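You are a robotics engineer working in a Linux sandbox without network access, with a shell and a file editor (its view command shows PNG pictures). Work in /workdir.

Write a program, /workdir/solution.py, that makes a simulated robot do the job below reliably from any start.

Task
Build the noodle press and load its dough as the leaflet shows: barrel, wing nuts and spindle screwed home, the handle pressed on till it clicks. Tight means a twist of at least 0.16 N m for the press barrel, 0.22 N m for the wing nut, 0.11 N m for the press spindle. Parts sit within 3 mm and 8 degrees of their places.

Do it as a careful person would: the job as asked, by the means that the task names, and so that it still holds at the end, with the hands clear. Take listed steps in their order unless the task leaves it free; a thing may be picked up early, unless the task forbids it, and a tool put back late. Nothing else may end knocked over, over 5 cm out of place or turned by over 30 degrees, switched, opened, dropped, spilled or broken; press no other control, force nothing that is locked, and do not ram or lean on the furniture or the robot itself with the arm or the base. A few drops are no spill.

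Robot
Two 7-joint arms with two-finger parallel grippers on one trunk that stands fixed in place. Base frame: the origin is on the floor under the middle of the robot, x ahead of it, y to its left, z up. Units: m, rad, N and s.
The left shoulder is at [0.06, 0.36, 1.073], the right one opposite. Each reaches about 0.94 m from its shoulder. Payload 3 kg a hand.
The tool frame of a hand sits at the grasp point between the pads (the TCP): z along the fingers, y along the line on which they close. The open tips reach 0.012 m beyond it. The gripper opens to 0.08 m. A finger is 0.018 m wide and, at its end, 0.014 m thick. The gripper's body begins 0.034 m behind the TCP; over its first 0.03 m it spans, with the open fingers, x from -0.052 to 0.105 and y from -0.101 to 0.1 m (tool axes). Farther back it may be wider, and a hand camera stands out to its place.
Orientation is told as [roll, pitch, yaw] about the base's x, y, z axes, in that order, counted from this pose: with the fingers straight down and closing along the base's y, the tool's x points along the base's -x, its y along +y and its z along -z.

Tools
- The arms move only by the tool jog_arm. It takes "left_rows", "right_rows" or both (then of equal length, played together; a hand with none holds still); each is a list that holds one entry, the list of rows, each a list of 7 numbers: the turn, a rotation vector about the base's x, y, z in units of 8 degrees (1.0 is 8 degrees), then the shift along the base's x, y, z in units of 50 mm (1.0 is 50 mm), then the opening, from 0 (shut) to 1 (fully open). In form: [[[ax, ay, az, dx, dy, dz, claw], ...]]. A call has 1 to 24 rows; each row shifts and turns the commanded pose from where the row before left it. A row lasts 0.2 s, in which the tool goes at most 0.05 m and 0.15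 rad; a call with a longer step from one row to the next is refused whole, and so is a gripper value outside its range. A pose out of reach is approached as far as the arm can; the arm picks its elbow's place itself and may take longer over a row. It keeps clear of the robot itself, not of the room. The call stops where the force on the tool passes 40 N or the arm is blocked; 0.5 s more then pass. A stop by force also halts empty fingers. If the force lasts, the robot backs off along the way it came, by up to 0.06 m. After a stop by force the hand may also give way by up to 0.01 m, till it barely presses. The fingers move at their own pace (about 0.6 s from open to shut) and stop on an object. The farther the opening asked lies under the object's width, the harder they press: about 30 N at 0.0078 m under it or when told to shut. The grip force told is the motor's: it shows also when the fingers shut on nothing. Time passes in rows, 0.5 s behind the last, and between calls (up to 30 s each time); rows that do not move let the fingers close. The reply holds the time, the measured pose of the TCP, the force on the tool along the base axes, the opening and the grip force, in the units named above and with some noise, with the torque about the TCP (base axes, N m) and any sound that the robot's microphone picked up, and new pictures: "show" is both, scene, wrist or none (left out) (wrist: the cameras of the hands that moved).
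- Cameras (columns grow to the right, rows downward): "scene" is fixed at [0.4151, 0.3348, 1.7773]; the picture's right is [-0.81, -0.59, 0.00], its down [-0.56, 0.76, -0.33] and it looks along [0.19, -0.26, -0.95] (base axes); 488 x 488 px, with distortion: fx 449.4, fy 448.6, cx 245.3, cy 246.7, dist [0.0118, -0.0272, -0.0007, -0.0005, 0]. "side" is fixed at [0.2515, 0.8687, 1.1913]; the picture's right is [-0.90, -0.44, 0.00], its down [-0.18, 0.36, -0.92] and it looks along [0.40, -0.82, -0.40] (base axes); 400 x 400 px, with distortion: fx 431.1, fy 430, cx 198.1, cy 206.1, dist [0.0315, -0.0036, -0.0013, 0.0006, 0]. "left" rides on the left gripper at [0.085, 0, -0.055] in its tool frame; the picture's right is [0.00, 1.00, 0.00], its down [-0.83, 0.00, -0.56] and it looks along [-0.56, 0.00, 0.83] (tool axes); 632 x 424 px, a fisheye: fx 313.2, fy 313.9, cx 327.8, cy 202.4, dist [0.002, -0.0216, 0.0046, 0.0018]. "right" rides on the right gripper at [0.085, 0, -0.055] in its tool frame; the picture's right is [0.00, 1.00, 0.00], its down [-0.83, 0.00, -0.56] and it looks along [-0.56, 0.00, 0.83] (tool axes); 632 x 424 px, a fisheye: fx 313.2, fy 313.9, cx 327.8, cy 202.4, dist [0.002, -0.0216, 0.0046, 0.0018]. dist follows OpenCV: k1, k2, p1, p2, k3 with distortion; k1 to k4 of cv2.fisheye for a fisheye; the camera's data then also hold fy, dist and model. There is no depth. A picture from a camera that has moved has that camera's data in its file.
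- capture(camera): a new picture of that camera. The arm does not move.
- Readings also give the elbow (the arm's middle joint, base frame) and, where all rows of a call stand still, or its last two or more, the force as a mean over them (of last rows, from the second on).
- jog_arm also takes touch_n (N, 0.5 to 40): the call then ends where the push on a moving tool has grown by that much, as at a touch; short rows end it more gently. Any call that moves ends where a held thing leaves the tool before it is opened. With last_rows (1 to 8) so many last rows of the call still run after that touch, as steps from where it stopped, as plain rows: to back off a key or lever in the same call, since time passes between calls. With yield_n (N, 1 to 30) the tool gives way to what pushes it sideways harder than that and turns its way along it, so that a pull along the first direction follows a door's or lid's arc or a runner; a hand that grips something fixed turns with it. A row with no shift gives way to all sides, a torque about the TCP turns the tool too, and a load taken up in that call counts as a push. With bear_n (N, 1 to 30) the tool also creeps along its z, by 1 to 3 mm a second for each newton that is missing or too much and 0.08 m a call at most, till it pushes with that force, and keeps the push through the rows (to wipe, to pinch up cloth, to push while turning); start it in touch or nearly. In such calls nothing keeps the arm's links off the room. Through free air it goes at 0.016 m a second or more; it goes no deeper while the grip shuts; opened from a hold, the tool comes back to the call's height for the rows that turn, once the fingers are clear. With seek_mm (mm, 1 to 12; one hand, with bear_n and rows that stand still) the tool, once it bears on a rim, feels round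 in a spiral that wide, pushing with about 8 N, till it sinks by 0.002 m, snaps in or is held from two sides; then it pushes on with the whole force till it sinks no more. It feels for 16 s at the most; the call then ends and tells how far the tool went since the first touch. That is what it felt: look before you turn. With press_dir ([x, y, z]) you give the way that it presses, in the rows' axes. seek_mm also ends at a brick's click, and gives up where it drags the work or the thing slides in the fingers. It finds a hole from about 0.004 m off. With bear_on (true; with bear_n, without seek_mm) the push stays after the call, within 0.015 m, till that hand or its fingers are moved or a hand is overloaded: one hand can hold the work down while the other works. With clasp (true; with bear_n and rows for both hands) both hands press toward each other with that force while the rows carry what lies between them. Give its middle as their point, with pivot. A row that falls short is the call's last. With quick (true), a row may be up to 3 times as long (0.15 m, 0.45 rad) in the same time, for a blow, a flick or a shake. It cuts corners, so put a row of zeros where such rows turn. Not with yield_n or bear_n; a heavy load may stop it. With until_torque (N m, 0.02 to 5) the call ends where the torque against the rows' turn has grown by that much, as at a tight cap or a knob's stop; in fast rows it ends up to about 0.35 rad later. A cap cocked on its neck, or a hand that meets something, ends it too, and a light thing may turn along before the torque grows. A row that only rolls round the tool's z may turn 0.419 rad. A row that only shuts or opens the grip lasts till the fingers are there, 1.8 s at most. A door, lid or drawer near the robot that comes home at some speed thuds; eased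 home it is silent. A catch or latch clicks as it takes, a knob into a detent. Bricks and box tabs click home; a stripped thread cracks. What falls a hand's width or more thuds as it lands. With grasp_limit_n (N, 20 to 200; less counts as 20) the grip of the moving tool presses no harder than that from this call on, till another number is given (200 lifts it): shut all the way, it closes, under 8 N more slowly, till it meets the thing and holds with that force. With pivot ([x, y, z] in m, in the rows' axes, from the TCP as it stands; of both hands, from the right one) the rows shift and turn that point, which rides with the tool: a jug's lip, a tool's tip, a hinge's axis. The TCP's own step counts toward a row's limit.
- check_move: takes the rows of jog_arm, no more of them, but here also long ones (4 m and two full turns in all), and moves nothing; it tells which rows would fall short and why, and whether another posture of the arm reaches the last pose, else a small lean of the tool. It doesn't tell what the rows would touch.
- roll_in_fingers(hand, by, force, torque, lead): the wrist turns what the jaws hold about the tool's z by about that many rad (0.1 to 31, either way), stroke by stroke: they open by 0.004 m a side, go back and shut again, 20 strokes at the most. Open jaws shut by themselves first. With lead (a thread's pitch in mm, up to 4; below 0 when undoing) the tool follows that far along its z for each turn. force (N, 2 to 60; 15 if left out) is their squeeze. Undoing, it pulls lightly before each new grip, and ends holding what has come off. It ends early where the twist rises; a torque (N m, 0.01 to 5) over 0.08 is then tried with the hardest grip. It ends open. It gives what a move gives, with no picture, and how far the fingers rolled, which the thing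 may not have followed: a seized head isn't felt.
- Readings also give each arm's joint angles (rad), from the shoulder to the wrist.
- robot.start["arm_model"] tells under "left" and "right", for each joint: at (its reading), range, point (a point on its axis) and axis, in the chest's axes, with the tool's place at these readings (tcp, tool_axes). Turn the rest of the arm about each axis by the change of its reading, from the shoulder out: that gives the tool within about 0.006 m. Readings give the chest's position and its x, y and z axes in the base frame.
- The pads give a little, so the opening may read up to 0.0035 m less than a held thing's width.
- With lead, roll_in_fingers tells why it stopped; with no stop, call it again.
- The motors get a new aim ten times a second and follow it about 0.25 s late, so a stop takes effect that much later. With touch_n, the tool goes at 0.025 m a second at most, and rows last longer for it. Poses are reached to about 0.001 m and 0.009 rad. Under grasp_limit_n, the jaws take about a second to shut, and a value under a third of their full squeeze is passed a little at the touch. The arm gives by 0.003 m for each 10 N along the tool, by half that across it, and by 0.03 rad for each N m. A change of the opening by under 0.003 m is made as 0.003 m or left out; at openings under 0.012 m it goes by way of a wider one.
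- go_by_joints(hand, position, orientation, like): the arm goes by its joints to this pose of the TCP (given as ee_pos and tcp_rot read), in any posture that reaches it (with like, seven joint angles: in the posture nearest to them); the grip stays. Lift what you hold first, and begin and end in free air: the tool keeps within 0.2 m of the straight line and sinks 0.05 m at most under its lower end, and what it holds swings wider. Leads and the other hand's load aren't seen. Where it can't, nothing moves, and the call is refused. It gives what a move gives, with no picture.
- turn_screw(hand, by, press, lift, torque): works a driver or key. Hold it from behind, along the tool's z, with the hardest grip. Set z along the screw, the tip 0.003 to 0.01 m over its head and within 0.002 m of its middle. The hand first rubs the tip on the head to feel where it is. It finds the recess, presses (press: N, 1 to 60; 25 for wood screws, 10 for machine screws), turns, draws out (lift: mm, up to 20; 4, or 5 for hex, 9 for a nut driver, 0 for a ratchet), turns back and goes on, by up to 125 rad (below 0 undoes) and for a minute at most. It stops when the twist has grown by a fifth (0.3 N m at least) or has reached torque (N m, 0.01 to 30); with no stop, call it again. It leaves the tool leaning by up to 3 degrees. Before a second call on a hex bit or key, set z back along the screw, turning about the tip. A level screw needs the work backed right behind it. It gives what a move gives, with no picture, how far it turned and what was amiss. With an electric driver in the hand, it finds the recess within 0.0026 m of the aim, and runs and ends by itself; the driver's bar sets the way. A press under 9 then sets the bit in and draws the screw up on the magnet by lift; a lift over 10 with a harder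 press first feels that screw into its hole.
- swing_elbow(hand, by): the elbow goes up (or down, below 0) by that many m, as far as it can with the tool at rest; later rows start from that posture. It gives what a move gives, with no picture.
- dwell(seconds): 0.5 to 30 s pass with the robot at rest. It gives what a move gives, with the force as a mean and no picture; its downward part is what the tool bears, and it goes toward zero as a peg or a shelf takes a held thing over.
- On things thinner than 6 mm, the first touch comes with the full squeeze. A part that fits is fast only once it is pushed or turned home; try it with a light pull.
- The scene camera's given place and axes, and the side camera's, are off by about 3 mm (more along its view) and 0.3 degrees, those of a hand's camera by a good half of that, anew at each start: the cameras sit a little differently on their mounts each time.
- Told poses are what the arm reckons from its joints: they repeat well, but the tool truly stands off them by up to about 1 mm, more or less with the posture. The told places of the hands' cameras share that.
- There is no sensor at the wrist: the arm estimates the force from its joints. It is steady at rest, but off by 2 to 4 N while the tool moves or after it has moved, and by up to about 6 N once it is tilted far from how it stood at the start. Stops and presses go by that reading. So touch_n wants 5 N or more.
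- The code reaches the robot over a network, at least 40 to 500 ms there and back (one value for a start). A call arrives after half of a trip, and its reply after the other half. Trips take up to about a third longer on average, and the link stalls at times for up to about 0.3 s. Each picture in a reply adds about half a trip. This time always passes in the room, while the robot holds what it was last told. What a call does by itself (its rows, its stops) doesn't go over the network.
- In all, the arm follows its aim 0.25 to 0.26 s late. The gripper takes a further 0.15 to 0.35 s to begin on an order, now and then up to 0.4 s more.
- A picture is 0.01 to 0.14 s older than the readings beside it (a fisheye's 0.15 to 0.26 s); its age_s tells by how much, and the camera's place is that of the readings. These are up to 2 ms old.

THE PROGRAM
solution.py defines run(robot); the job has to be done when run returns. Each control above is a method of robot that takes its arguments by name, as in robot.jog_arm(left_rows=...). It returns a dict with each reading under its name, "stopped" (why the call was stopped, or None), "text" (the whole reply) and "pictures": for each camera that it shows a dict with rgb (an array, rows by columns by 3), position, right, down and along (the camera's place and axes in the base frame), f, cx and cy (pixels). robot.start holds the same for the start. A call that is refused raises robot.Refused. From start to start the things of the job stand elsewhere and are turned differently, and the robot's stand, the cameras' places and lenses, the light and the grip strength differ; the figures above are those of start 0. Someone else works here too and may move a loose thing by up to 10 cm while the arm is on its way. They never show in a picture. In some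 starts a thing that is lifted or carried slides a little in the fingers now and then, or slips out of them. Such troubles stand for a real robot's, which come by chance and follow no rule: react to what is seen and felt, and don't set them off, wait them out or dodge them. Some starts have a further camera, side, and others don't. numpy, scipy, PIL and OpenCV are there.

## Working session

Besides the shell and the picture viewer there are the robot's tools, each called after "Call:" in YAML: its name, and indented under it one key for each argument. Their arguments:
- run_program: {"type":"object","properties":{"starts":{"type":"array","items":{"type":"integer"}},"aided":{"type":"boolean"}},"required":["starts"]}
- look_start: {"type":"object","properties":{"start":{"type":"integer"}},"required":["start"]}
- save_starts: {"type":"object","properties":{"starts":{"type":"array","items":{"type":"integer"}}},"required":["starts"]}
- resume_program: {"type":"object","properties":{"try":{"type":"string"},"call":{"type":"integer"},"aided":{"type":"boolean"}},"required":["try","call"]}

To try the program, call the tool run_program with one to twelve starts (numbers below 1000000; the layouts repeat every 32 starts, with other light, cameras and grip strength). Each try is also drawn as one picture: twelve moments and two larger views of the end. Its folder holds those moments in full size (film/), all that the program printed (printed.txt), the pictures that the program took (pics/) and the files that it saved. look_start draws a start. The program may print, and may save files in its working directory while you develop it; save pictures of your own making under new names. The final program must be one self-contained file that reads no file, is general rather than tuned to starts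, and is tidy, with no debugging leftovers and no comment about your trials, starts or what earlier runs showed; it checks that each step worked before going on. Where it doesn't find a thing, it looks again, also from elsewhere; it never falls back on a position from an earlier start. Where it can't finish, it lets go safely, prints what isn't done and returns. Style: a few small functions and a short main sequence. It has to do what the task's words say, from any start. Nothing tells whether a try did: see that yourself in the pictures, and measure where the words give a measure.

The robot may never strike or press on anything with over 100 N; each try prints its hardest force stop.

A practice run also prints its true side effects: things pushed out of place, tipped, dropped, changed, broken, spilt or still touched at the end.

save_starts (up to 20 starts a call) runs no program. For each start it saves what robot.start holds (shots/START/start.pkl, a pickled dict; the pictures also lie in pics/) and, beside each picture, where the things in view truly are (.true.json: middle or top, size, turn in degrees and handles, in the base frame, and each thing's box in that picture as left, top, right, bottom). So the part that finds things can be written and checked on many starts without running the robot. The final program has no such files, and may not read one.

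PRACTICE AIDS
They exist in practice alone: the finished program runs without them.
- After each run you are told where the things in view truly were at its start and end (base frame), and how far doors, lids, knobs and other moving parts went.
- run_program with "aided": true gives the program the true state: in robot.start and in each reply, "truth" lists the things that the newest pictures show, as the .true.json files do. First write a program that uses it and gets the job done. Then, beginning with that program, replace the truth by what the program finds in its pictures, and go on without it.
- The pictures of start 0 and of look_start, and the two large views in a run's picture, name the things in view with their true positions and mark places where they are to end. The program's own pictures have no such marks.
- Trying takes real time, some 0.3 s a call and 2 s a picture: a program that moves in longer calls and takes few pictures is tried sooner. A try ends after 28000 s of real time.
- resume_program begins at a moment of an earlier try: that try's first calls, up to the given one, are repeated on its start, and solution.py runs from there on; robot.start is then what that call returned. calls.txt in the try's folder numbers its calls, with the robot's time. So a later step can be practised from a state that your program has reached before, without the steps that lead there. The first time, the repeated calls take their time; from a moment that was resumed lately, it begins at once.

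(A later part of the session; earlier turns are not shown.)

```bash
cd /workdir && cat src/2*.py src/4*.py
```

```text
# ---------------------------------------------------------------- the parts and the hand

POST = 0.06
POST_TOP = 0.1837

# The first solid of each shape has the top face by which the part is recognised.
SHAPES = {
    'stand': (Block(0.0845, 0.0545, 0, 0.0098, edges='tb'), Round(0.0393, 0.0108, 0.0108, edges='t'),
              *pair(lambda x: Round(0.0079, 0.01, 0.0586, x=x), POST),
              *pair(lambda x: Round(0.0038, 0.0586, POST_TOP, x=x, edges='ts'), POST)),
    'cradle': (Block(0.075, 0.034, 0, 0.007), Round(0.0329, 0.007, 0.0186, 0.0295),
               Round(0.019, 0.007, 0.007, edges='t'),
               *pair(lambda x: Round(0.0046, 0.007, 0.007, x=x, edges='t'), POST)),
    'bridge': (Block(0.075, 0.015, 0, 0.0096), Round(0.0127, 0.0096, 0.0177, 0.0078),
               *pair(lambda x: Round(0.0046, 0.0096, 0.0096, x=x, edges='t'), POST)),
    'bowl': (Round(0.0446, 0.004, 0.036, 0.0435, edges='tsb'),),
    'barrel': (Round(0.027, 0.057, 0.0595, 0.0248, edges='ti'), Round(0.028, 0.043, 0.057, 0.0245, edges='s'),
               Round(0.0272, 0, 0.043, 0.0245, edges='sb')),
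    'disc': (Round(0.0261, 0.001, 0.003, edges='t'),),
    'piston': (Round(0.023, 0, 0.0106), Round(0.008, 0.0106, 0.0283)),
    'dough': (Round(0.021, 0.0044, 0.0197),),
    'spindle': (Round(0.0136, 0.048, 0.0613), Round(0.0054, 0, 0.048, edges='sb'),
                Round(0.0038, 0.0613, 0.0758, edges='ts')),
    'handle': (Round(0.0116, 0, 0.018, 0.0055), Rod(0.0082, 0.0245, 0.056, 0.0082),
               Rod(0.0082, -0.056, -0.0245, 0.0082)),
    'spacer': (Round(0.0089, 0, 0.09, 0.006),),
    'nut': (Round(0.0081, 0, 0.0108, 0.0041),
            *pair(lambda x: Block(0.0032, 0.0016, 0.008, 0.0196, x, edges='t'), 0.0142)),
}
RESTS = {'spindle': (Round(0.016, 0, 0.025),), 'spacer': (Round(0.004, 0, 0.025),)}
PLATES = ('cradle', 'bridge')
WINGED = ('nut', 'handle')
LOOSE_FITS = ('bowl', 'disc', 'dough', 'piston', 'spacer')

# Colours as log(red / green) and log(blue / green), and how far they may stray.
TEAL, BRASS, PALE, STEEL = (-0.22, -0.16, 0.13), (0.3, -0.85, 0.3), (0.03, -0.08, 0.12), (0.08, -0.12, 0.2)

# How a part looks: its colour, the score of a good match, and the heights over the table at which to seek it.
Look = namedtuple('Look', 'colour good rests', defaults=((0.004,),))
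LOOKS = {
    'stand': Look(TEAL, 1.5, (0,)), 'cradle': Look(TEAL, 1.55, (0.002, 0.012)),
    'bridge': Look(TEAL, 1.47, (0.002, 0.012)), 'bowl': Look(STEEL, 1.8), 'barrel': Look((0.15, -0.5, 0.35), 1.85),
    'disc': Look(BRASS, 2.15, (0.013, 0.003)), 'piston': Look(BRASS, 1.7), 'dough': Look(PALE, 1.95),
    'spindle': Look(STEEL, 1.75), 'handle': Look(STEEL, 1.85), 'spacer': Look(STEEL, 1.65), 'nut': Look(BRASS, 1.65),
}

# How a part is gripped: the fingertips' height over its underside, its width there, the opening for
# coming and going, and how far beside its middle.
Grip = namedtuple('Grip', 'tip width opening aside', defaults=(0,))
GRIPS = {
    'bowl': Grip(0.016, 0.0032, 0.024, -0.044), 'cradle': Grip(0.0095, 0.065, 0.08),
    'disc': Grip(-0.001, 0.051, 0.066), 'barrel': Grip(0.045, 0.056, 0.068), 'dough': Grip(0.009, 0.039, 0.056),
    'piston': Grip(0.015, 0.0175, 0.03), 'spacer': Grip(0.076, 0.0175, 0.032), 'bridge': Grip(0.011, 0.0245, 0.04),
    'nut': Grip(0.005, 0.016, 0.03), 'spindle': Grip(0.05, 0.0267, 0.04), 'handle': Grip(0.003, 0.0235, 0.038),
}
BY_THE_WINGS = Grip(0.005, 0.0348, 0.046)

# A thread: its pitch, the turns till it is home, the twist asked for, a stroke and the opening between strokes.
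Thread = namedtuple('Thread', 'pitch turns twist stroke opening')
THREADS = {
    'barrel': Thread(0.0025, 2.0, 0.16, 76 * DEG, 0.066),
    'nut': Thread(0.00125, 5.8, 0.22, 180 * DEG, 0.046),
    'spindle': Thread(0.00175, 5.9, 0.11, 260 * DEG, 0.038),
}

# The leaflet's steps: the part, its place along the stand, the heights of its underside where it meets
# the press, where the hand has brought it home and where it ends, and the part that it is centred on.
Step = namedtuple('Step', 'name kind x entry stop seat on', defaults=(None,))
STEPS = (
    Step('bowl on its ring', 'bowl', 0, 0.02, 0.012, 0.012),
    Step('cradle over the posts', 'cradle', 0, POST_TOP, 0.06, 0.06),
    Step('disc in the cradle', 'disc', 0, 0.085, 0.084, 0.068, 'cradle'),
    Step('barrel screwed in', 'barrel', 0, 0.08, 0.077, 0.072, 'cradle'),
    Step('first lump of dough', 'dough', 0, 0.132, 0.125, 0.072, 'barrel'),
    Step('second lump of dough', 'dough', 0, 0.132, 0.125, 0.096, 'barrel'),
    Step('piston on the dough', 'piston', 0, 0.132, 0.121, 0.12, 'barrel'),
    Step('first spacer', 'spacer', -POST, POST_TOP, 0.068, 0.068),
    Step('second spacer', 'spacer', POST, POST_TOP, 0.068, 0.068),
    Step('bridge over the posts', 'bridge', 0, POST_TOP, 0.158, 0.158),
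    Step('first wing nut screwed on', 'nut', -POST, POST_TOP, 0.175, 0.168),
    Step('second wing nut screwed on', 'nut', POST, POST_TOP, 0.175, 0.168),
    Step('spindle screwed in', 'spindle', 0, 0.176, 0.16, 0.15, 'bridge'),
    Step('handle pressed on', 'handle', 0, 0.226, 0.213, 0.212, 'spindle'),
)

# The hand in the tool frame: body, side box, camera with its stalk, and wrist.
PALM = (Block(0.022, 0.102, -0.105, -0.034),)
BODY = (Block(0.027, 0.102, -0.105, -0.034), Block(0.012, 0.016, -0.078, -0.04, -0.04),
        Block(0.019, 0.013, -0.08, -0.045, 0.091), Block(0.025, 0.006, -0.11, -0.068, 0.05), Round(0.046, -0.2, -0.105))


def fingers(opening):
    return (*pair(lambda y: Block(0.0095, 0.0075, -0.012, 0.012, 0, y), opening / 2 + 0.007),
            *pair(lambda y: Block(0.0105, 0.013, -0.034, -0.008, 0, y), opening / 2 + 0.013))


class Part:
    def __init__(self, kind, T):
        self.kind, self.shape, self.pose = kind, SHAPES[kind], T
        self.mounted = kind == 'stand'

    def grip(self, hold):
        """The grip that goes with the part's pose in the tool frame."""
        return BY_THE_WINGS if self.kind == 'nut' and abs(hold[1, 0]) > 0.75 else GRIPS[self.kind]


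# ---------------------------------------------------------------- moving

class Arm:
    """One arm. It is kept in an upright plane through its shoulder, the elbow up."""
    UPPER, LOWER, REACH = 0.3266, 0.3928, 0.713

    def __init__(self, robot, name):
        self.robot, self.name, self.side = robot, name, 1 if name == 'left' else -1
        self.shoulder = np.array([0.06, 0.36 * self.side, 1.073])
        self.home = tool((0.42, 0.04 + 0.37 * self.side, 1.05))
        self.reply, self.opening, self.mount = robot.start, 0.08, np.zeros(6)
        self.aimed, self.part, self.hold, self.clicked = self.now, None, None, False

    def read(self, key):
        return np.array(self.reply[f'{self.name}_{key}'])

    @property
    def now(self):
        return tool(self.read('ee_pos'), *self.read('tcp_rot')[::-1])

    @property
    def yaw(self):
        return tool_angles(self.now)[2]

    @property
    def width(self):
        return float(self.read('gripper_width'))

    @property
    def shut(self):
        return self.width < 0.0008

    def wrist(self, T):
        """The wrist's bearing from the shoulder, how far out it is and how far up."""
        axis = T[:3, 2]
        point = T[:3, 3] - 0.207 * axis - self.shoulder
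        out = point * [1, 1, 0]
        point -= 0.088 * unit(out - (out @ axis) * axis)
        return np.arctan2(point[1], point[0]), np.hypot(*point[:2]), point[2]

    def stretch(self, T):
        return np.hypot(*self.wrist(T)[1:])

    def roll(self, T):
        """The last joint's angle, which is 0 with the camera toward the shoulder."""
        return wrap(self.side * (tool_angles(T)[2] - self.wrist(T)[0]) + 0.785) - 0.785

    def easy(self, T, aside=0):
        """The upright tool pose at T that suits the arm best, or turned aside from that."""
        return tool(T[:3, 3], self.wrist(tool(T[:3, 3]))[0] - 0.2 * self.side + aside)

    def strain(self, T):
        """0 for an easy pose, more toward the arm's limits, infinite beyond them."""
        if T[2, 2] > -np.cos(37 * DEG) or self.stretch(T) > self.REACH or not -3.45 < self.roll(T) < 1.85:
            return np.inf
        return 25 * max(0, self.stretch(T) - 0.695) + 0.1 * abs(self.roll(T) + 0.2)

    def posture(self, T):
        bearing, out, up = self.wrist(T)
        a, b, d = self.UPPER, self.LOWER, np.hypot(out, up)
        shoulder = np.arctan2(out, up) - np.arccos(min(1, (a * a + d * d - b * b) / (2 * a * d))) - 0.2554
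        elbow = np.arctan2(out, up) + np.arccos(min(1, (b * b + d * d - a * a) / (2 * b * d))) + 0.2116 - shoulder
        return [-self.side * bearing, shoulder, 0, elbow, 0, np.pi - shoulder - elbow, self.roll(T)]

    def drawn_in(self, T):
        """The pose, brought toward the shoulder as far as it takes to reach it."""
        inward = pose(0.003 * unit((self.shoulder - T[:3, 3]) * [1, 1, 0]))
        while self.stretch(T) > 0.708:
            T = inward @ T
        return T

    def rows(self, shift=(0, 0, 0), spin=(0, 0, 0), count=1):
        row = [*np.divide(spin, 8 * DEG * count), *np.divide(shift, 0.05 * count), self.opening / 0.08]
        return [[float(value) for value in row]] * count

    def note(self, reply, rows=()):
        """Takes the reply to some rows. The hand scatters about the commanded pose, so further moves
        start from that one, mended by a share of what was read."""
        self.reply, T = reply, self.aimed
        self.clicked |= any(sound in str(reply.get('heard')) for sound in ('snap', 'click'))
        for row in np.array(rows):
            T = pose(T[:3, 3] + 0.05 * row[3:6], turn(8 * DEG * row[:3]) @ T[:3, :3])
        miss, spin = (self.now - T)[:3, 3], twist(T, self.now)
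        share = 1 if reply['stopped'] or norm(miss) > 0.0016 or norm(spin) > 0.02 else 0.25
        self.aimed = pose(T[:3, 3] + share * miss, turn(share * spin) @ T[:3, :3])

    def jog(self, rows, **options):
        """Plays the rows; tells whether they ran to their end."""
        for first in range(0, len(rows), 24):
            some = rows[first:first + 24]
            self.note(self.robot.jog_arm(**{f'{self.name}_rows': [some]}, **options), some)
            if self.reply['stopped']:
                return False
        return True

    def path(self, *legs):
        """Rows through the legs, each a pose and the step by which to go there."""
        rows, at = [], self.aimed
        for goal, step in legs:
            shift, spin = (goal - at)[:3, 3], twist(at, goal)
            rows += self.rows(shift, spin, int(max(norm(shift) / step, norm(spin) / 0.12)) + 1)
            at = goal
        return rows

    def move(self, *legs, rest=2):
        return self.jog(self.path(*legs) + self.rows() * rest)

    def feel(self, *legs):
        """Moves and stops at a touch; tells whether the way was free."""
        return self.jog(self.path(*legs), touch_n=6)

    def grip(self, opening, rows=2):
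        self.opening = opening
        if not self.jog(self.rows() * rows):
            self.jog(self.rows() * rows)

    def travel(self, goal):
        """Goes by the joints, through free air."""
        reply = self.robot.go_by_joints(
            hand=self.name, position=goal[:3, 3].tolist(), orientation=tool_angles(goal).tolist(),
            like=[float(angle) for angle in self.posture(goal)])
        self.aimed = goal
        self.note(reply)

    def look(self):
        picture = self.robot.capture(camera=self.name)['pictures'][self.name]
        return View(picture, (fingers(self.width) + PALM, self.now), self.mount)

    def holds(self, force=0.3):
        """Whether the fingers are on the part; a faint grip is read a second time."""
        if self.read('grip_force') < force:
            self.grip(self.opening)
        width = self.part.grip(self.hold).width
        return abs(self.width - width) < min(0.012, 0.7 * width) and self.read('grip_force') >= force
```

```bash
cd /workdir && cat src/1*.py src/3*.py
```

```text
"""Builds the noodle press and loads its dough, guided by the two hand cameras.

Each part is modelled as a few simple solids. Their outlines are matched to the pictures to find
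the parts and to measure how they sit in the fingers; the solids also serve to choose free grips.
Poses are 4 x 4 matrices in the base frame, and a part's origin is the middle of its underside.
"""
from collections import namedtuple
from functools import lru_cache
from itertools import product

import cv2
import numpy as np
from numpy.linalg import inv, norm
from scipy.spatial.transform import Rotation

DEG = np.pi / 180
TABLE = 0.74
UP = np.array([0.0, 0.0, 1.0])
FINGERS_DOWN = np.diag([-1.0, 1.0, -1.0])


class Trouble(Exception):
    """The job cannot go on."""


class Retry(Exception):
    """The step at hand has to be begun again."""


class StandMoved(Retry):
    """The stand has to be found again first."""


# ---------------------------------------------------------------- poses

def turn(vector):
    return Rotation.from_rotvec(vector).as_matrix()


def pose(point=(0, 0, 0), axes=np.eye(3)):
    T = np.eye(4)
    T[:3, :3], T[:3, 3] = axes, point
    return T


def nudge(six):
    return pose(six[:3], turn(six[3:]))


def upright(point, yaw=0.0):
    return pose(point, turn(UP * yaw))


def tool(point, yaw=0.0, pitch=0.0, roll=0.0):
    return pose(point, Rotation.from_euler('xyz', [roll, pitch, yaw]).as_matrix() @ FINGERS_DOWN)


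def tool_angles(T):
    """Roll, pitch and yaw as the robot counts them."""
    return Rotation.from_matrix(T[:3, :3] @ FINGERS_DOWN).as_euler('xyz')


def raised(T, height):
    return pose(UP * height) @ T


def no_lower(T, z):
    return raised(T, max(0, z - T[2, 3]))


def apply(T, points):
    return np.asarray(points) @ T[:3, :3].T + T[:3, 3]


def unit(v):
    return v / np.maximum(norm(v, axis=-1, keepdims=True), 1e-12)


def wrap(angle):
    return (angle + np.pi) % (2 * np.pi) - np.pi


def heading(T):
    return np.arctan2(T[1, 0], T[0, 0])


def tilt(T):
    return np.arccos(np.clip(T[2, 2], -1, 1))


def apart(A, B):
    """Level distance between two poses."""
    return norm((A - B)[:2, 3])


def twist(A, B):
    """The rotation vector that turns pose A into pose B."""
    return Rotation.from_matrix(B[:3, :3] @ A[:3, :3].T).as_rotvec()


def pivot(A, B):
    """A point on the upright axis about which pose A turns into pose B."""
    way = (B - A)[:3, 3] * [1, 1, 0]
    return A[:3, 3] + way / 2 + np.cross(UP, way) / (2 * np.tan(twist(A, B)[2] / 2))


def cheapest(options, extra):
    """Of (cost, choice) pairs, the one whose cost and extra(choice) together are least."""
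    best = np.inf, None
    for cost, choice in sorted(options, key=lambda option: option[0]):
        if cost >= best[0]:
            break
        cost += extra(choice)
        if cost < best[0]:
            best = cost, choice
    return best


# ---------------------------------------------------------------- solids

def line(a, b, step):
    """Rows of point and direction along a straight edge."""
    a, b = np.array(a, float), np.array(b, float)
    n = max(1, int(norm(b - a) / step))
    return np.c_[a + (b - a) * (np.arange(n)[:, None] + 0.5) / n, np.tile(unit(b - a), (n, 1))]


def slab(start, way, low, high):
    """Where rays enter and leave the space between two bounds."""
    way = np.where(abs(way) < 1e-9, 1e-9, way)
    a, b = (low - start) / way, (high - start) / way
    return np.minimum(a, b), np.maximum(a, b)


def chord(start, way, radius):
    """Where rays enter and leave a circle; in reverse order if they miss it."""
    length = np.maximum((way * way).sum(1), 1e-12)
    middle = -(start * way).sum(1) / length
    half = middle ** 2 - ((start * start).sum(1) - radius ** 2) / length
    half = np.sign(half) * np.sqrt(abs(half))
    return middle - half, middle + half


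class Round(namedtuple('Round', 'r z0 z1 bore x edges', defaults=(0, 0, 'tisb'))):
    """An upright cylinder or tube. The edges that show: top, inner, sides, bottom."""

    def hides(self, start, way, margin):
        flat = start[:, :2] - [self.x, 0]
        a, b = chord(flat, way[:, :2], self.r + margin)
        c, d = slab(start[:, 2], way[:, 2], self.z0 - margin, self.z1 + margin)
        enter, leave = np.maximum(a, c).clip(0), np.minimum(b, d).clip(None, 1)
        hit = (enter < leave) & (self.z1 > self.z0)
        if self.bore:
            a, b = chord(flat, way[:, :2], self.bore - margin)
            hit &= (enter < a) | (leave > b)
        return hit

    def distance(self, points):
        r, z = np.hypot(points[:, 0] - self.x, points[:, 1]), points[:, 2]
        return np.hypot(r - r.clip(self.bore, self.r), z - z.clip(self.z0, self.z1))

    def outline(self, eye, step):
        edges = []
        for key, r, z in (('t', self.r, self.z1), ('i', self.bore, self.z1), ('b', self.r, self.z0)):
            if key in self.edges and r:
                a = np.linspace(0, 2 * np.pi, max(24, int(2 * np.pi * r / step)), endpoint=False)
                cos, sin = np.cos(a), np.sin(a)
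                edges.append(np.c_[self.x + r * cos, r * sin, z + 0 * a, -sin, cos, 0 * a])
        away = np.hypot(eye[0] - self.x, eye[1])
        if 's' in self.edges and away > 1.2 * self.r:
            for side in (-1, 1):
                a = np.arctan2(eye[1], eye[0] - self.x) + side * np.arccos(self.r / away)
                foot = [self.x + self.r * np.cos(a), self.r * np.sin(a)]
                edges.append(line([*foot, self.z0], [*foot, self.z1], step))
        return edges


class Block(namedtuple('Block', 'half_x half_y z0 z1 x y edges', defaults=(0, 0, 'tsb'))):
    """A box. The edges that show: top, sides, bottom."""

    def bounds(self):
        return np.array([[self.x - self.half_x, self.y - self.half_y, self.z0],
                         [self.x + self.half_x, self.y + self.half_y, self.z1]])

    def hides(self, start, way, margin):
        low, high = self.bounds()
        a, b = slab(start, way, low - margin, high + margin)
        return a.max(1).clip(0) < b.min(1).clip(None, 1)

    def distance(self, points):
        return norm(points - points.clip(*self.bounds()), axis=1)

    def outline(self, eye, step):
        corners = [(self.x + i * self.half_x, self.y + j * self.half_y)
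                   for i, j in ((1, 1), (-1, 1), (-1, -1), (1, -1))]
        return [line(p, q, step) for a, b in zip(corners, corners[1:] + corners[:1])
                for key, p, q in (('t', (*a, self.z1), (*b, self.z1)), ('b', (*a, self.z0), (*b, self.z0)),
                                  ('s', (*a, self.z0), (*a, self.z1))) if key in self.edges]


class Rod(namedtuple('Rod', 'r x0 x1 z')):
    """A cylinder that lies along x."""
    SWAP = np.array([[0, 0, -1.0], [0, 1, 0], [1, 0, 0]])

    def stood(self):
        return Round(self.r, self.x0, self.x1, 0, -self.z, 's')

    def hides(self, start, way, margin):
        return self.stood().hides(start @ self.SWAP.T, way @ self.SWAP.T, margin)

    def distance(self, points):
        return self.stood().distance(points @ self.SWAP.T)

    def outline(self, eye, step):
        return [np.c_[edge[:, :3] @ self.SWAP, edge[:, 3:] @ self.SWAP]
                for edge in self.stood().outline(self.SWAP @ eye, step)]


def outline(shape, eye, step):
    return np.vstack([edge for solid in shape for edge in solid.outline(eye, step)])


@lru_cache(maxsize=None)
def skeleton(shape):
    """Points along the edges of a shape."""
    return outline(shape, np.ones(3), 0.004)[:, :3]


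def distance(shape, T, points):
    local = apply(inv(T), points)
    return np.min([solid.distance(local) for solid in shape], axis=0)


def gap(shape, T, things):
    """The least room between a shape and any of the things, each a shape with its pose."""
    points = apply(T, skeleton(shape))
    return min([1.0] + [min(distance(other, at, points).min(), distance(shape, T, apply(at, skeleton(other))).min())
                        for other, at in things if apart(at, T) < 0.25])


def pair(make, offset):
    return [make(-offset), make(offset)]


# ---------------------------------------------------------------- seeing

# The shares of a fitted outline that have to lie on edges for a part to count as seen, and as surely seen.
SEEN, SURE = 0.3, 0.55


class View:
    """A picture from a hand's fisheye camera."""

    def __init__(self, picture, hand, mount):
        self.picture, self.hand = picture, hand
        u, _, vt = np.linalg.svd(np.array([picture['right'], picture['down'], picture['along']]).T)
        self.told = pose(picture['position'], u @ vt)
        self.image = cv2.GaussianBlur(picture['rgb'].astype(np.float32), (0, 0), 0.6)
        self.remount(mount)

    def remount(self, error):
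        self.pose = self.told @ nudge(error)
        self.eye = self.pose[:3, 3]

    def project(self, points):
        lens, q = self.picture, (points - self.eye) @ self.pose[:3, :3]
        r = np.maximum(np.hypot(q[..., 0], q[..., 1]), 1e-12)
        angle = np.arctan2(r, q[..., 2])
        scale = angle * np.polyval([*lens['dist'][::-1], 1], angle ** 2) / r
        return q[..., :2] * scale[..., None] * [lens['f'], lens['fy']] + [lens['cx'] - 0.5, lens['cy'] - 0.5]

    def sample(self, pixels):
        return cv2.remap(self.image, pixels.astype(np.float32), None, cv2.INTER_CUBIC,
                         borderMode=cv2.BORDER_REPLICATE)

    def sees(self, points, things=()):
        """Which points lie in the picture, hidden neither by the hand nor by the things."""
        pixels, size = self.project(points), np.array(self.image.shape[1::-1])
        seen = ((pixels > 5) & (pixels < size - 6)).all(1) & (norm(pixels - size / 2, axis=1) < 310)
        for (shape, T), margin in [(self.hand, 0.001)] + [(thing, -0.0002) for thing in things]:
            start = apply(inv(T), points)
            way = apply(inv(T), self.eye) - start
            for solid in shape:
                seen &= ~solid.hides(start, way, margin)
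        return seen

    def outline(self, shape, T, others):
        edges = outline(shape, apply(inv(T), self.eye), max(0.0012, norm(T[:3, 3] - self.eye) / 110))
        return edges[self.sees(apply(T, edges[:, :3]), [(shape, T), *others])]

    def match(self, edges, T, reach):
        """For each outline point: the nearest edge in the picture, its normal and its weight."""
        points = apply(T, edges[:, :3])
        pixels = self.project(points)
        along = unit(self.project(points + edges[:, 3:] @ T[:3, :3].T * 1e-4) - pixels)
        normal = along[:, ::-1] * [1, -1]
        steps = np.arange(-2 * np.ceil(2.5 * reach + 1), 2 * np.ceil(2.5 * reach + 1) + 1) / 2
        across = pixels[:, None] + normal[:, None] * steps[:, None]
        profile = sum(self.sample(across + along[:, None] * k) for k in (-1, 0, 1)) / 3
        slope = norm(profile[:, 2:] - profile[:, :-2], axis=2)
        before, peak, after, steps = slope[:, :-2], slope[:, 1:-1], slope[:, 2:], steps[2:-2]
        peak = np.where((peak >= after) & (peak > before), peak, 0)
        best = np.arange(len(edges)), (peak / (peak + 10) * np.exp(-0.5 * (steps / reach) ** 2)).argmax(1)
        bend = np.minimum((before - 2 * peak + after)[best], -1e-6)
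        offset = steps[best[1]] + 0.25 * (before - after)[best] / bend * (peak[best] > 0)
        return pixels + normal * offset[:, None], normal, np.clip((peak[best] - 2.5) / 12, 0, 1)


def adjust(shape, views, place, slack, others=(), start=3):
    """Finds the numbers x, each within about its slack, for which the shape at place(x) fits the
    views best. Returns them with the share of the outline that lies on edges."""
    slack = np.asarray(slack, float)
    x, free = np.zeros(len(slack)), np.flatnonzero(slack)
    prior = 1 / slack[free] ** 2
    for reach in [r for r in (12, 8, 6, 4, 3, 2, 1.5, 1, 1) if r <= start]:
        T = place(x)
        shown = [(view, view.outline(shape, T, others)) for view in views]
        shown = [(view, edges, *view.match(edges, T, reach)) for view, edges in shown if len(edges) > 8]
        if not shown:
            return x, 0.0

        def misses(trial):
            at = place(trial)
            return np.concatenate([((view.project(apply(at, edges[:, :3])) - found) * normal).sum(1)
                                   for view, edges, found, normal, _ in shown])

        weight, miss = np.concatenate([each[-1] for each in shown]), misses(x)
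        slope = np.array([(misses(x + 1e-6 * np.eye(len(x))[i]) - miss) / 1e-6 for i in free]).T
        change = np.zeros(len(free))
        for _ in range(5):
            trust = weight / (1 + ((miss + slope @ change) / (0.5 * reach)) ** 2)
            change = -np.linalg.solve(slope.T @ (slope * trust[:, None]) + np.diag(prior),
                                      slope.T @ (trust * miss) + prior * x[free])
        x[free] += change
    place(x)
    return x, float(np.mean(np.minimum(1, 2 * weight) * np.exp(-0.5 * ((miss + slope @ change) / 0.6) ** 2)))


def fit(shape, T, views, slack, others=(), start=3, about=None):
    """Refines a pose; slack is along and about the axes of the frame `about`, or the part's own."""
    frame = T if about is None else about
    back = inv(frame) @ T
    x, score = adjust(shape, views, lambda trial: frame @ nudge(trial) @ back, slack, others, start)
    return frame @ nudge(x) @ back, score


def best_of(fits):
    return max(fits, key=lambda each: each[1])


def search(shape, T, views, slack, others=(), start=4, about=None):
    """Like fit, but begins anew a slack's width to each side as long as the match is poor."""
    best = fit(shape, T, views, slack, others, start, about)
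    for six in [share * row for size in (1, 0.5) for row in np.diag(slack) if row.any() for share in (size, -size)]:
        if best[1] > SURE:
            break
        frame = best[0] if about is None else about
        beside = frame @ nudge(six) @ inv(frame) @ best[0]
        best = best_of([best, fit(shape, beside, views, slack, others, start, about)])
    return best


def likeness(image, colour):
    logs = np.log(image.clip(0) + 6)
    red, blue, spread = colour
    off = (logs[..., 0] - logs[..., 1] - red) ** 2 + (logs[..., 2] - logs[..., 1] - blue) ** 2
    return np.exp(-0.5 * off / spread ** 2)


class Plan:
    """The workplace as seen from above, on a grid whose rows run along x."""
    CELL, COARSE = 0.0015, 8

    def __init__(self, views, behind=(0.1, 0.48), ahead=(0.42, 0.48)):
        self.views = views
        eyes = np.array([view.eye[:2] for view in views])
        self.corner = eyes.min(0) - behind
        self.count = ((eyes.max(0) + ahead - self.corner) / self.CELL // self.COARSE).astype(int)

    def point(self, cell):
        return self.corner + np.asarray(cell) * self.CELL

    def layers(self, z):
        """Each view laid on the level plane at z, with how well it sees each cell."""
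        nodes = self.point(np.indices(self.count).transpose(1, 2, 0) * self.COARSE + (self.COARSE - 1) / 2)
        nodes = np.dstack([nodes, np.full(self.count, z)])
        size = tuple(self.count[::-1] * self.COARSE)
        for view in self.views:
            weight = view.sees(nodes.reshape(-1, 3)).reshape(self.count) * unit(view.eye - nodes)[..., 2] ** 6
            yield view.sample(cv2.resize(view.project(nodes), size)), cv2.resize(weight, size)

    def features(self, z, colours):
        """Edge direction as a doubled angle (two channels) and likeness to a colour, given for each view."""
        total, weights = 0, 0.03
        for (image, weight), colour in zip(self.layers(z), colours):
            gx, gy = cv2.Sobel(image, -1, 0, 1), cv2.Sobel(image, -1, 1, 0)
            edge = np.dstack([np.einsum('ijk,ijk->ij', gx - gy, gx + gy), np.einsum('ijk,ijk->ij', gx, 2 * gy)])
            edge /= np.hypot(edge[..., :1], edge[..., 1:]) + 60 ** 2
            total = total + np.dstack([edge, likeness(image, colour)]) * weight[..., None]
            weights = weights + weight[..., None]
        return cv2.GaussianBlur((total / weights).astype(np.float32), (0, 0), 0.8)

    def stencil(self, shape, yaw):
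        """The features that the shape's face would show."""
        face, T = shape[0], upright((0, 0, 0), yaw)
        edges = outline(shape, UP, self.CELL / 2)
        edges = edges[(abs(edges[:, 2] - face.z1) < 0.0011) & (edges[:, 5] == 0)]
        half = int(norm(edges[:, :2], axis=1).max() / self.CELL) + 2
        cells = np.round(apply(T, edges[:, :3])[:, :2] / self.CELL).astype(int) + half
        doubled = 2 * (np.arctan2(edges[:, 4], edges[:, 3]) + yaw + np.pi / 2)
        stencil = np.zeros((2 * half + 1, 2 * half + 1, 3), np.float32)
        np.add.at(stencil, tuple(cells.T), np.c_[np.cos(doubled), np.sin(doubled), 0 * doubled] / len(edges))
        grid = (np.indices(stencil.shape[:2]).reshape(2, -1).T - half) * self.CELL
        inside = distance([face], T, np.c_[grid, np.full(len(grid), face.z1)]) < 0.0004
        stencil[..., 2] = 0.5 * inside.reshape(stencil.shape[:2]) / inside.sum()
        return stencil

    def guesses(self, kind, count):
        """The poses at which the plan looks most like the part."""
        shape, peaks = SHAPES[kind], []
        yaws = np.arange(0, np.pi, 7.5 * DEG) if isinstance(shape[0], Block) else [0]
        for rest in LOOKS[kind].rests:
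            features = self.features(TABLE + rest + shape[0].z1, [LOOKS[kind].colour] * len(self.views))
            for yaw in yaws:
                stencil = self.stencil(shape, yaw)
                scores = cv2.matchTemplate(features, stencil, cv2.TM_CCORR)
                for _ in range(count):
                    _, score, _, (column, row) = cv2.minMaxLoc(scores)
                    point = self.point(np.array([row, column]) + len(stencil) // 2)
                    peaks.append((score, upright((*point, TABLE + rest), yaw)))
                    cv2.circle(scores, (column, row), 14, 0, -1)
        best = []
        for score, T in sorted(peaks, key=lambda peak: -peak[0]):
            if len(best) < count and all(apart(T, other) > 0.02 for _, other in best):
                best.append((score, T))
        return best


class Table:
    """Tells where the table top is bare: behind its front edge, and coloured as it is around the stand."""

    def __init__(self, plans, stand):
        self.plan, colours = Plan([view for plan in plans for view in plan.views]), []
        around = apply(stand, outline([Block(0.105, 0.075, 0, 0, edges='t')], UP, 0.004)[:, :3])
        for plan in plans:
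            seen = np.vstack([view.sample(view.project(around)[None])[0][view.sees(around)] for view in plan.views])
            red, green, blue = np.log(np.median(seen, axis=0) + 6)
            colours += [(red - green, blue - green, 0.15)] * len(plan.views)
        features = self.plan.features(TABLE, colours)
        bare = cv2.morphologyEx((features[..., 2] > 0.45).astype(np.uint8), cv2.MORPH_CLOSE, np.ones((3, 3)))
        edges = np.median(features[:self.cells(around)[:, 0].min(), :, 0], axis=1)
        bare[:max(np.flatnonzero(edges > 0.35), default=0)] = 0
        self.bare = np.pad(bare[1:-1, 1:-1], 1)

    def cells(self, points):
        cells = np.round((points[:, :2] - self.plan.corner) / Plan.CELL).astype(int)
        return cells.clip(0, self.plan.count * Plan.COARSE - 1)

    def room(self, lifted=()):
        """A function for the distance from points to anything but bare table, once the parts are lifted."""
        bare = self.bare.copy()
        for part in lifted:
            hull = cv2.convexHull(self.cells(apply(part.pose, skeleton(part.shape[:1])))[:, ::-1].astype(np.int32))
            cv2.fillConvexPoly(bare, hull, 1)
            cv2.polylines(bare, [hull], True, 1, 13)
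        rooms = cv2.distanceTransform(bare, cv2.DIST_L2, 3) * Plan.CELL
        return lambda points: rooms[tuple(self.cells(points).T)].min()


def refine(kind, T, views, others=(), method=fit):
    """Fits a loose part to the views. Plates may lie aslant on a tray's rim; the rest keep their level."""
    aslant = (0.004, 0.12, 0.08) if kind in PLATES else (0, 0, 0)
    yaw = 0.1 if kind in ('stand', *PLATES, *WINGED) else 0
    return method(SHAPES[kind], T, views, (0.005, 0.005, *aslant, yaw), others, 4)


def refine_level(kind, T, views, others):
    """Fits a loose part on whichever level suits the views best: table, tray or rest."""
    tries = []
    for rest in (0, 0.004, 0.013):
        sight = T[:3, 3] - views[0].eye
        tries.append(refine(kind, pose(sight * (TABLE + rest - T[2, 3]) / sight[2]) @ T, views, others))
    return max(tries, key=lambda each: each[1] + 0.05 * (abs(each[0][2, 3] - T[2, 3]) < 0.001))


def refine_turned(kind, T, views, others=()):
    """Fits a loose part, also trying the turns that its top face does not tell."""
    starts = [T]
    if kind in PLATES:
        for roll, yaw in product((0, -0.48, 0.48), (0, -0.06, 0.06)):
            flat = no_lower(upright(T[:3, 3], heading(T) + yaw), TABLE + 0.012 * abs(roll))
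            starts.append(flat @ pose(axes=turn([roll, 0, 0])))
    if kind in WINGED:
        starts += [T @ upright((0, 0, 0), yaw) for yaw in np.arange(1, 9) * 20 * DEG]
    return best_of(refine(kind, start, views, others) for start in starts)


def vacant(T, things):
    point = apply(T, [[0, 0, 0.005]])
    return all(apart(T, at) > 0.025 and distance(shape, at, point)[0] > 0.005 for shape, at in things)


def sightings(kind, plan, known, least):
    """Where two views show a part of this kind, away from the known things, each with a score near 1 if it is good."""
    for look, guess in plan.guesses(kind, 7):
        views = [view for view in plan.views if view.sees(apply(guess, [UP * SHAPES[kind][0].z1]))[0]]
        if len(views) > 1 and look / LOOKS[kind].good > least - 0.38 and vacant(guess, known):
            T, score = refine_turned(kind, guess, sorted(views, key=lambda view: apart(view.pose, guess))[:2])
            if apart(T, guess) < 0.02:
                yield (look + score) / LOOKS[kind].good, kind, T


def recognise(kinds, plans, known, least):
    """Finds parts of these kinds that score at least so much, the best matches first, no two in one place."""
    missing, found = list(kinds), []
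    seen = [each for kind in sorted(set(kinds)) for plan in plans for each in sightings(kind, plan, known, least)]
    for score, kind, T in sorted(seen, key=lambda each: -each[0]):
        if score > least and kind in missing and vacant(T, known + [(part.shape, part.pose) for part in found]):
            missing.remove(kind)
            found.append(Part(kind, T))
    return found
```

```bash
cd /workdir && cat /tmp/tins2.py; cat dev/pv.py; cat dev/spy.py; cat /tmp/ed2.py; cat runs/041_start270/printed.txt
```

```text
import sys,pickle; sys.path.insert(0,'/workdir/dev'); sys.path.insert(0,'/tmp')
src=open('/tmp/tins.py').read().split('res=[]')[0]; exec(src)
res=[]
for run in sorted(glob.glob('/workdir/runs/03[4-7]_start*'))[int(sys.argv[1])::2]:
    s=int(run.split('start')[1]); N=names(run,20)
    if len(N)<30: continue
    t=[t for t in truth(s%32) if t['name']=='press stand'][0]; MT,S=calib(run,N,upright(t['centre'],t['yaw']*DEG))
    Pn=np.array([tcp(run,n) for n in N]); groups=[]; cur=[]
    first=max(i for i in range(len(N)-4) if abs(Pn[i:i+4,2]-[1.03,1,1.03,1]).max()<.004)+4
    last=np.array(Pn[-1,:2]) if s not in (119,237) else S[:2,3]
    for i in range(first,len(N)):
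        if norm(Pn[i,:2]-last)<.075 and abs(Pn[i,2]-1.06)>.003: cur.append(i)
        else:
            if len(cur)>=3: groups.append(cur)
            cur=[]
    if len(cur)>=3: groups.append(cur)
    S[:2,3]=last; print(s,[len(g) for g in groups],flush=True)
    mounted=[]
    for step,g in zip(STEPS,groups):
        seatT=lambda st:S@pose((st.x,0,st.seat))
        for j in g[2:][-1:] if step.kind!='dough' else g[2:]:
            v=view(run,N[j],GRIPS[step.kind].opening,MT[N[j][4:]])
            th=lambda:[(sh,S@L) for sh,L in mounted]
            S,ss=refine('stand',S,[v],th(),search)
            play=.002 if step.kind in LOOSE_FITS else .0005; slack=(play,play,.002,0,0,.2*(step.kind in WINGED))
            T=seatT(step)
            if step.kind=='spacer' or step.kind=='nut':
                x=apply(inv(S),Pn[j])[0]; T=S@pose((np.sign(x)*POST,0,step.seat))
            if step.kind in WINGED: T=upright(T[:3,3],heading(v.hand[1]))
            o=th()+[(SHAPES['stand'],S)]; row=[step.name,s,ss]
            for m in (fit,search):
                F,sc=m(SHAPES[step.kind],T,[v],slack,o,start=3); row+=[sc,apart(F,T)*1e3,abs(F[2,3]-T[2,3])*1e3]
            if j==g[-1]:
                v0=view(run,N[groups[STEPS.index(step)-1][-1]],.04,MT[N[groups[STEPS.index(step)-1][-1]][4:]]) if step is not STEPS[0] else None
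                row.append(fit(SHAPES[step.kind],T,[v0],slack,o,start=3)[1] if v0 else 0)
            else: row.append(0)
            res.append(row)
        mounted.append((SHAPES[step.kind],inv(S)@T))
pickle.dump(res,open('/tmp/ins%s.pkl'%sys.argv[1],'wb'))
"""Views of a self-contained run: view(run,'002_left',opening)."""
import sys,glob,json; sys.path.insert(0,'/workdir/dev')
from main import *
from PIL import Image
def view(run,name,opening=.08,mount=np.zeros(6)):
    d=json.load(open(f'{run}/pics/{name}.json')); d['rgb']=np.array(Image.open(f'{run}/pics/{name}.png').convert('RGB'))
    A=np.array([d['right'],d['down'],d['along']]); z=unit(-.56*A[1]+.83*A[2]); x=unit(-.83*A[1]-.56*A[2])
    T=pose(np.array(d['position'])-.085*x+.055*z,np.array([x,np.cross(z,x),z]).T)
    return View(d,(fingers(opening)+PALM,T),mount)
def names(run,a=1,b=9999):
    return [f.split('/')[-1][:-4] for f in sorted(glob.glob(run+'/pics/*.png')) if a<=int(f.split('/')[-1][:3])<=b and f[-8:-4] in('left','ight')]
"""Development logging around main.py: writes log.txt and fits.pkl in the run's folder."""
import sys,time,pickle,traceback
sys.path.insert(0,'/workdir/dev')
import main as M, numpy as np
from main import *
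LOG=open('log.txt','w'); FITS=[]; CALLS=[]; N=[0,0.]; T0=time.time(); RETRIES=[0]; LIMIT=[3,1500]
class Abort(BaseException): pass
def log(*a): print('#%d %.0fs r%.0f'%(*N,time.time()-T0),*a,file=LOG,flush=True)
def mm(v): return np.round(np.asarray(v)*1000,1).tolist()
def fmt(T): return ('%s%s'%(mm(T[:3,3]),np.round(Rotation.from_matrix(T[:3,:3]).as_euler('xyz',degrees=True),1).tolist())).replace(', ',',')
def chain():
    f=sys._getframe(2); out=[]
    while f: out.append(f.f_code.co_name); f=f.f_back
    return [o for o in out if o not in ('jog','move','feel','call','w','wait','<listcomp>')][:1]
class Spy:
    def __init__(s,robot): s.r=robot; s.start=robot.start; s.Refused=robot.Refused
    def __getattr__(s,f):
        def call(**k):
            if N[1]>LIMIT[1]: raise Abort('sim time')
            r=getattr(s.r,f)(**k); N[0]+=1; N[1]=r.get('time',N[1])
            if f=='capture': r['pictures'][k['camera']]['n']=N[0]
            CALLS.append((N[0],f,chain(),k,dict({a:b for a,b in r.items() if a not in('pictures','text')},real=time.time()-T0)))
            h='left' if 'left_rows' in k or k.get('hand')=='left' else 'right'
            if f!='capture' and (r['stopped'] or r.get('heard') or 'bear_n' in k):
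                log('   ',chain()[0],h,mm(r[h+'_ee_pos']),'F',list(r[h+'_force']),'Tz',r[h+'_wrist_torque'][2],'w',r[h+'_gripper_width'],'g',r[h+'_grip_force'],str(r['stopped']).replace('the force on the tool changed by as much as was asked','TOUCH').split('; the commanded')[0][-70:],r.get('heard',''))
            return r
        return call
def stack():
    f=sys._getframe(2); names=[]
    while f: names.append(f.f_code.co_name); f=f.f_back
    return names
SKIP=('refine','<genexpr>','<listcomp>','w','search','fit','best_of','refine_turned','refine_level')
def record(fn,name):
    def w(shape,T,views,slack,others=(),*a,**k):
        R,sc=fn(shape,T,views,slack,others,*a,**k); names=stack()
        if 'sightings' not in names and not (name=='fit' and 'search' in names):
            kind=[x for x in SHAPES if SHAPES[x]==shape]; tag=[n for n in names if n not in SKIP][0]; about=k.get('about')
            FITS.append(dict(tag=tag,kind=kind[0] if kind else None,shape=shape,T0=T,T=R,score=sc,slack=slack,others=list(others),about=about,views=[(v.picture.get('n'),{k:x for k,x in v.picture.items() if k!='rgb'},v.hand,v.pose) for v in views]))
            if tag in('measure_hold','follow_stand','measure','inspect','carry_stand'):
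                F=T if about is None else about; log('   ',tag,kind[0],'%.2f'%sc,'d',fmt(inv(F)@R@inv(T)@F))
        return R,sc
    return w
M.fit=record(M.fit,'fit'); M.search=record(M.search,'search')
M.refine.__defaults__=((),M.fit)
def wrapm(name,before=None,after=None):
    f=getattr(M.Job,name)
    def w(self,*a,**k):
        if before: log(name,before(self,*a,**k))
        try: r=f(self,*a,**k)
        except (M.Retry,M.Trouble) as e:
            if not hasattr(e,'told'):
                e.told=1; log('!!',name,e); RETRIES[0]+=1
                if RETRIES[0]>LIMIT[0]: raise Abort('retries')
            raise
        if after: log('   ',name,after(self,r,*a,**k))
        return r
    setattr(M.Job,name,w)
def rel(j,a): return fmt(inv(j.stand.pose)@a.now@a.hold)
wrapm('survey',after=lambda j,r,*a,**k:' '.join('%s%s'%(p.kind[:4],np.round(p.pose[:3,3]*1000).astype(int).tolist()) for p in j.parts if not p.mounted or p is j.stand).replace(', ',','))
wrapm('calibrate',after=lambda j,r,a:'%s mount %s stand %s'%(a.name,mm(a.mount),fmt(j.stand.pose)))
wrapm('carry_stand',before=lambda j,s:fmt(s))
wrapm('do',before=lambda j,s:s.name)
wrapm('locate',after=lambda j,r,p,v:'%s %s %.2f'%(p.kind,fmt(p.pose),max([f['score'] for f in FITS[-14:] if f['T'] is p.pose]+[0])))
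wrapm('close',after=lambda j,r,a:'%s w %.4f g %.1f open %.3f z %.1f'%(r,a.width,a.read('grip_force'),a.opening,a.now[2,3]*1000))
wrapm("lower",after=lambda j,r,a,s,z:'%s %s F %s'%(r,rel(j,a),a.read('force').tolist()))
wrapm('put_down',before=lambda j,a,s:a.part.kind)
wrapm('screw',after=lambda j,r,a,s:'z %.1f Tz %.2f'%(a.now[2,3]*1000,a.read('wrist_torque')[2]))
def go(robot,fn=None,retries=3,seconds=1500):
    LIMIT[:]=retries,seconds
    try: (fn or M.run)(Spy(robot))
    except (Exception,Abort): log(traceback.format_exc()); print(traceback.format_exc()[-300:])
    finally:
        log('END'); pickle.dump(FITS,open('fits.pkl','wb')); pickle.dump(CALLS,open('calls.pkl','wb'))
import sys; sys.path.insert(0,'/tmp')
from ed import sub
import glob, os
def any_sub(a,b):
    hits=[os.path.basename(f) for f in sorted(glob.glob('/workdir/src/*.py')) if a in open(f).read()]
    assert len(hits)==1,(a,hits)
    sub(hits[0],a,b)
Looking again: the spacer slipped.
Looking again: the nut slipped.
The press is built and loaded.
```

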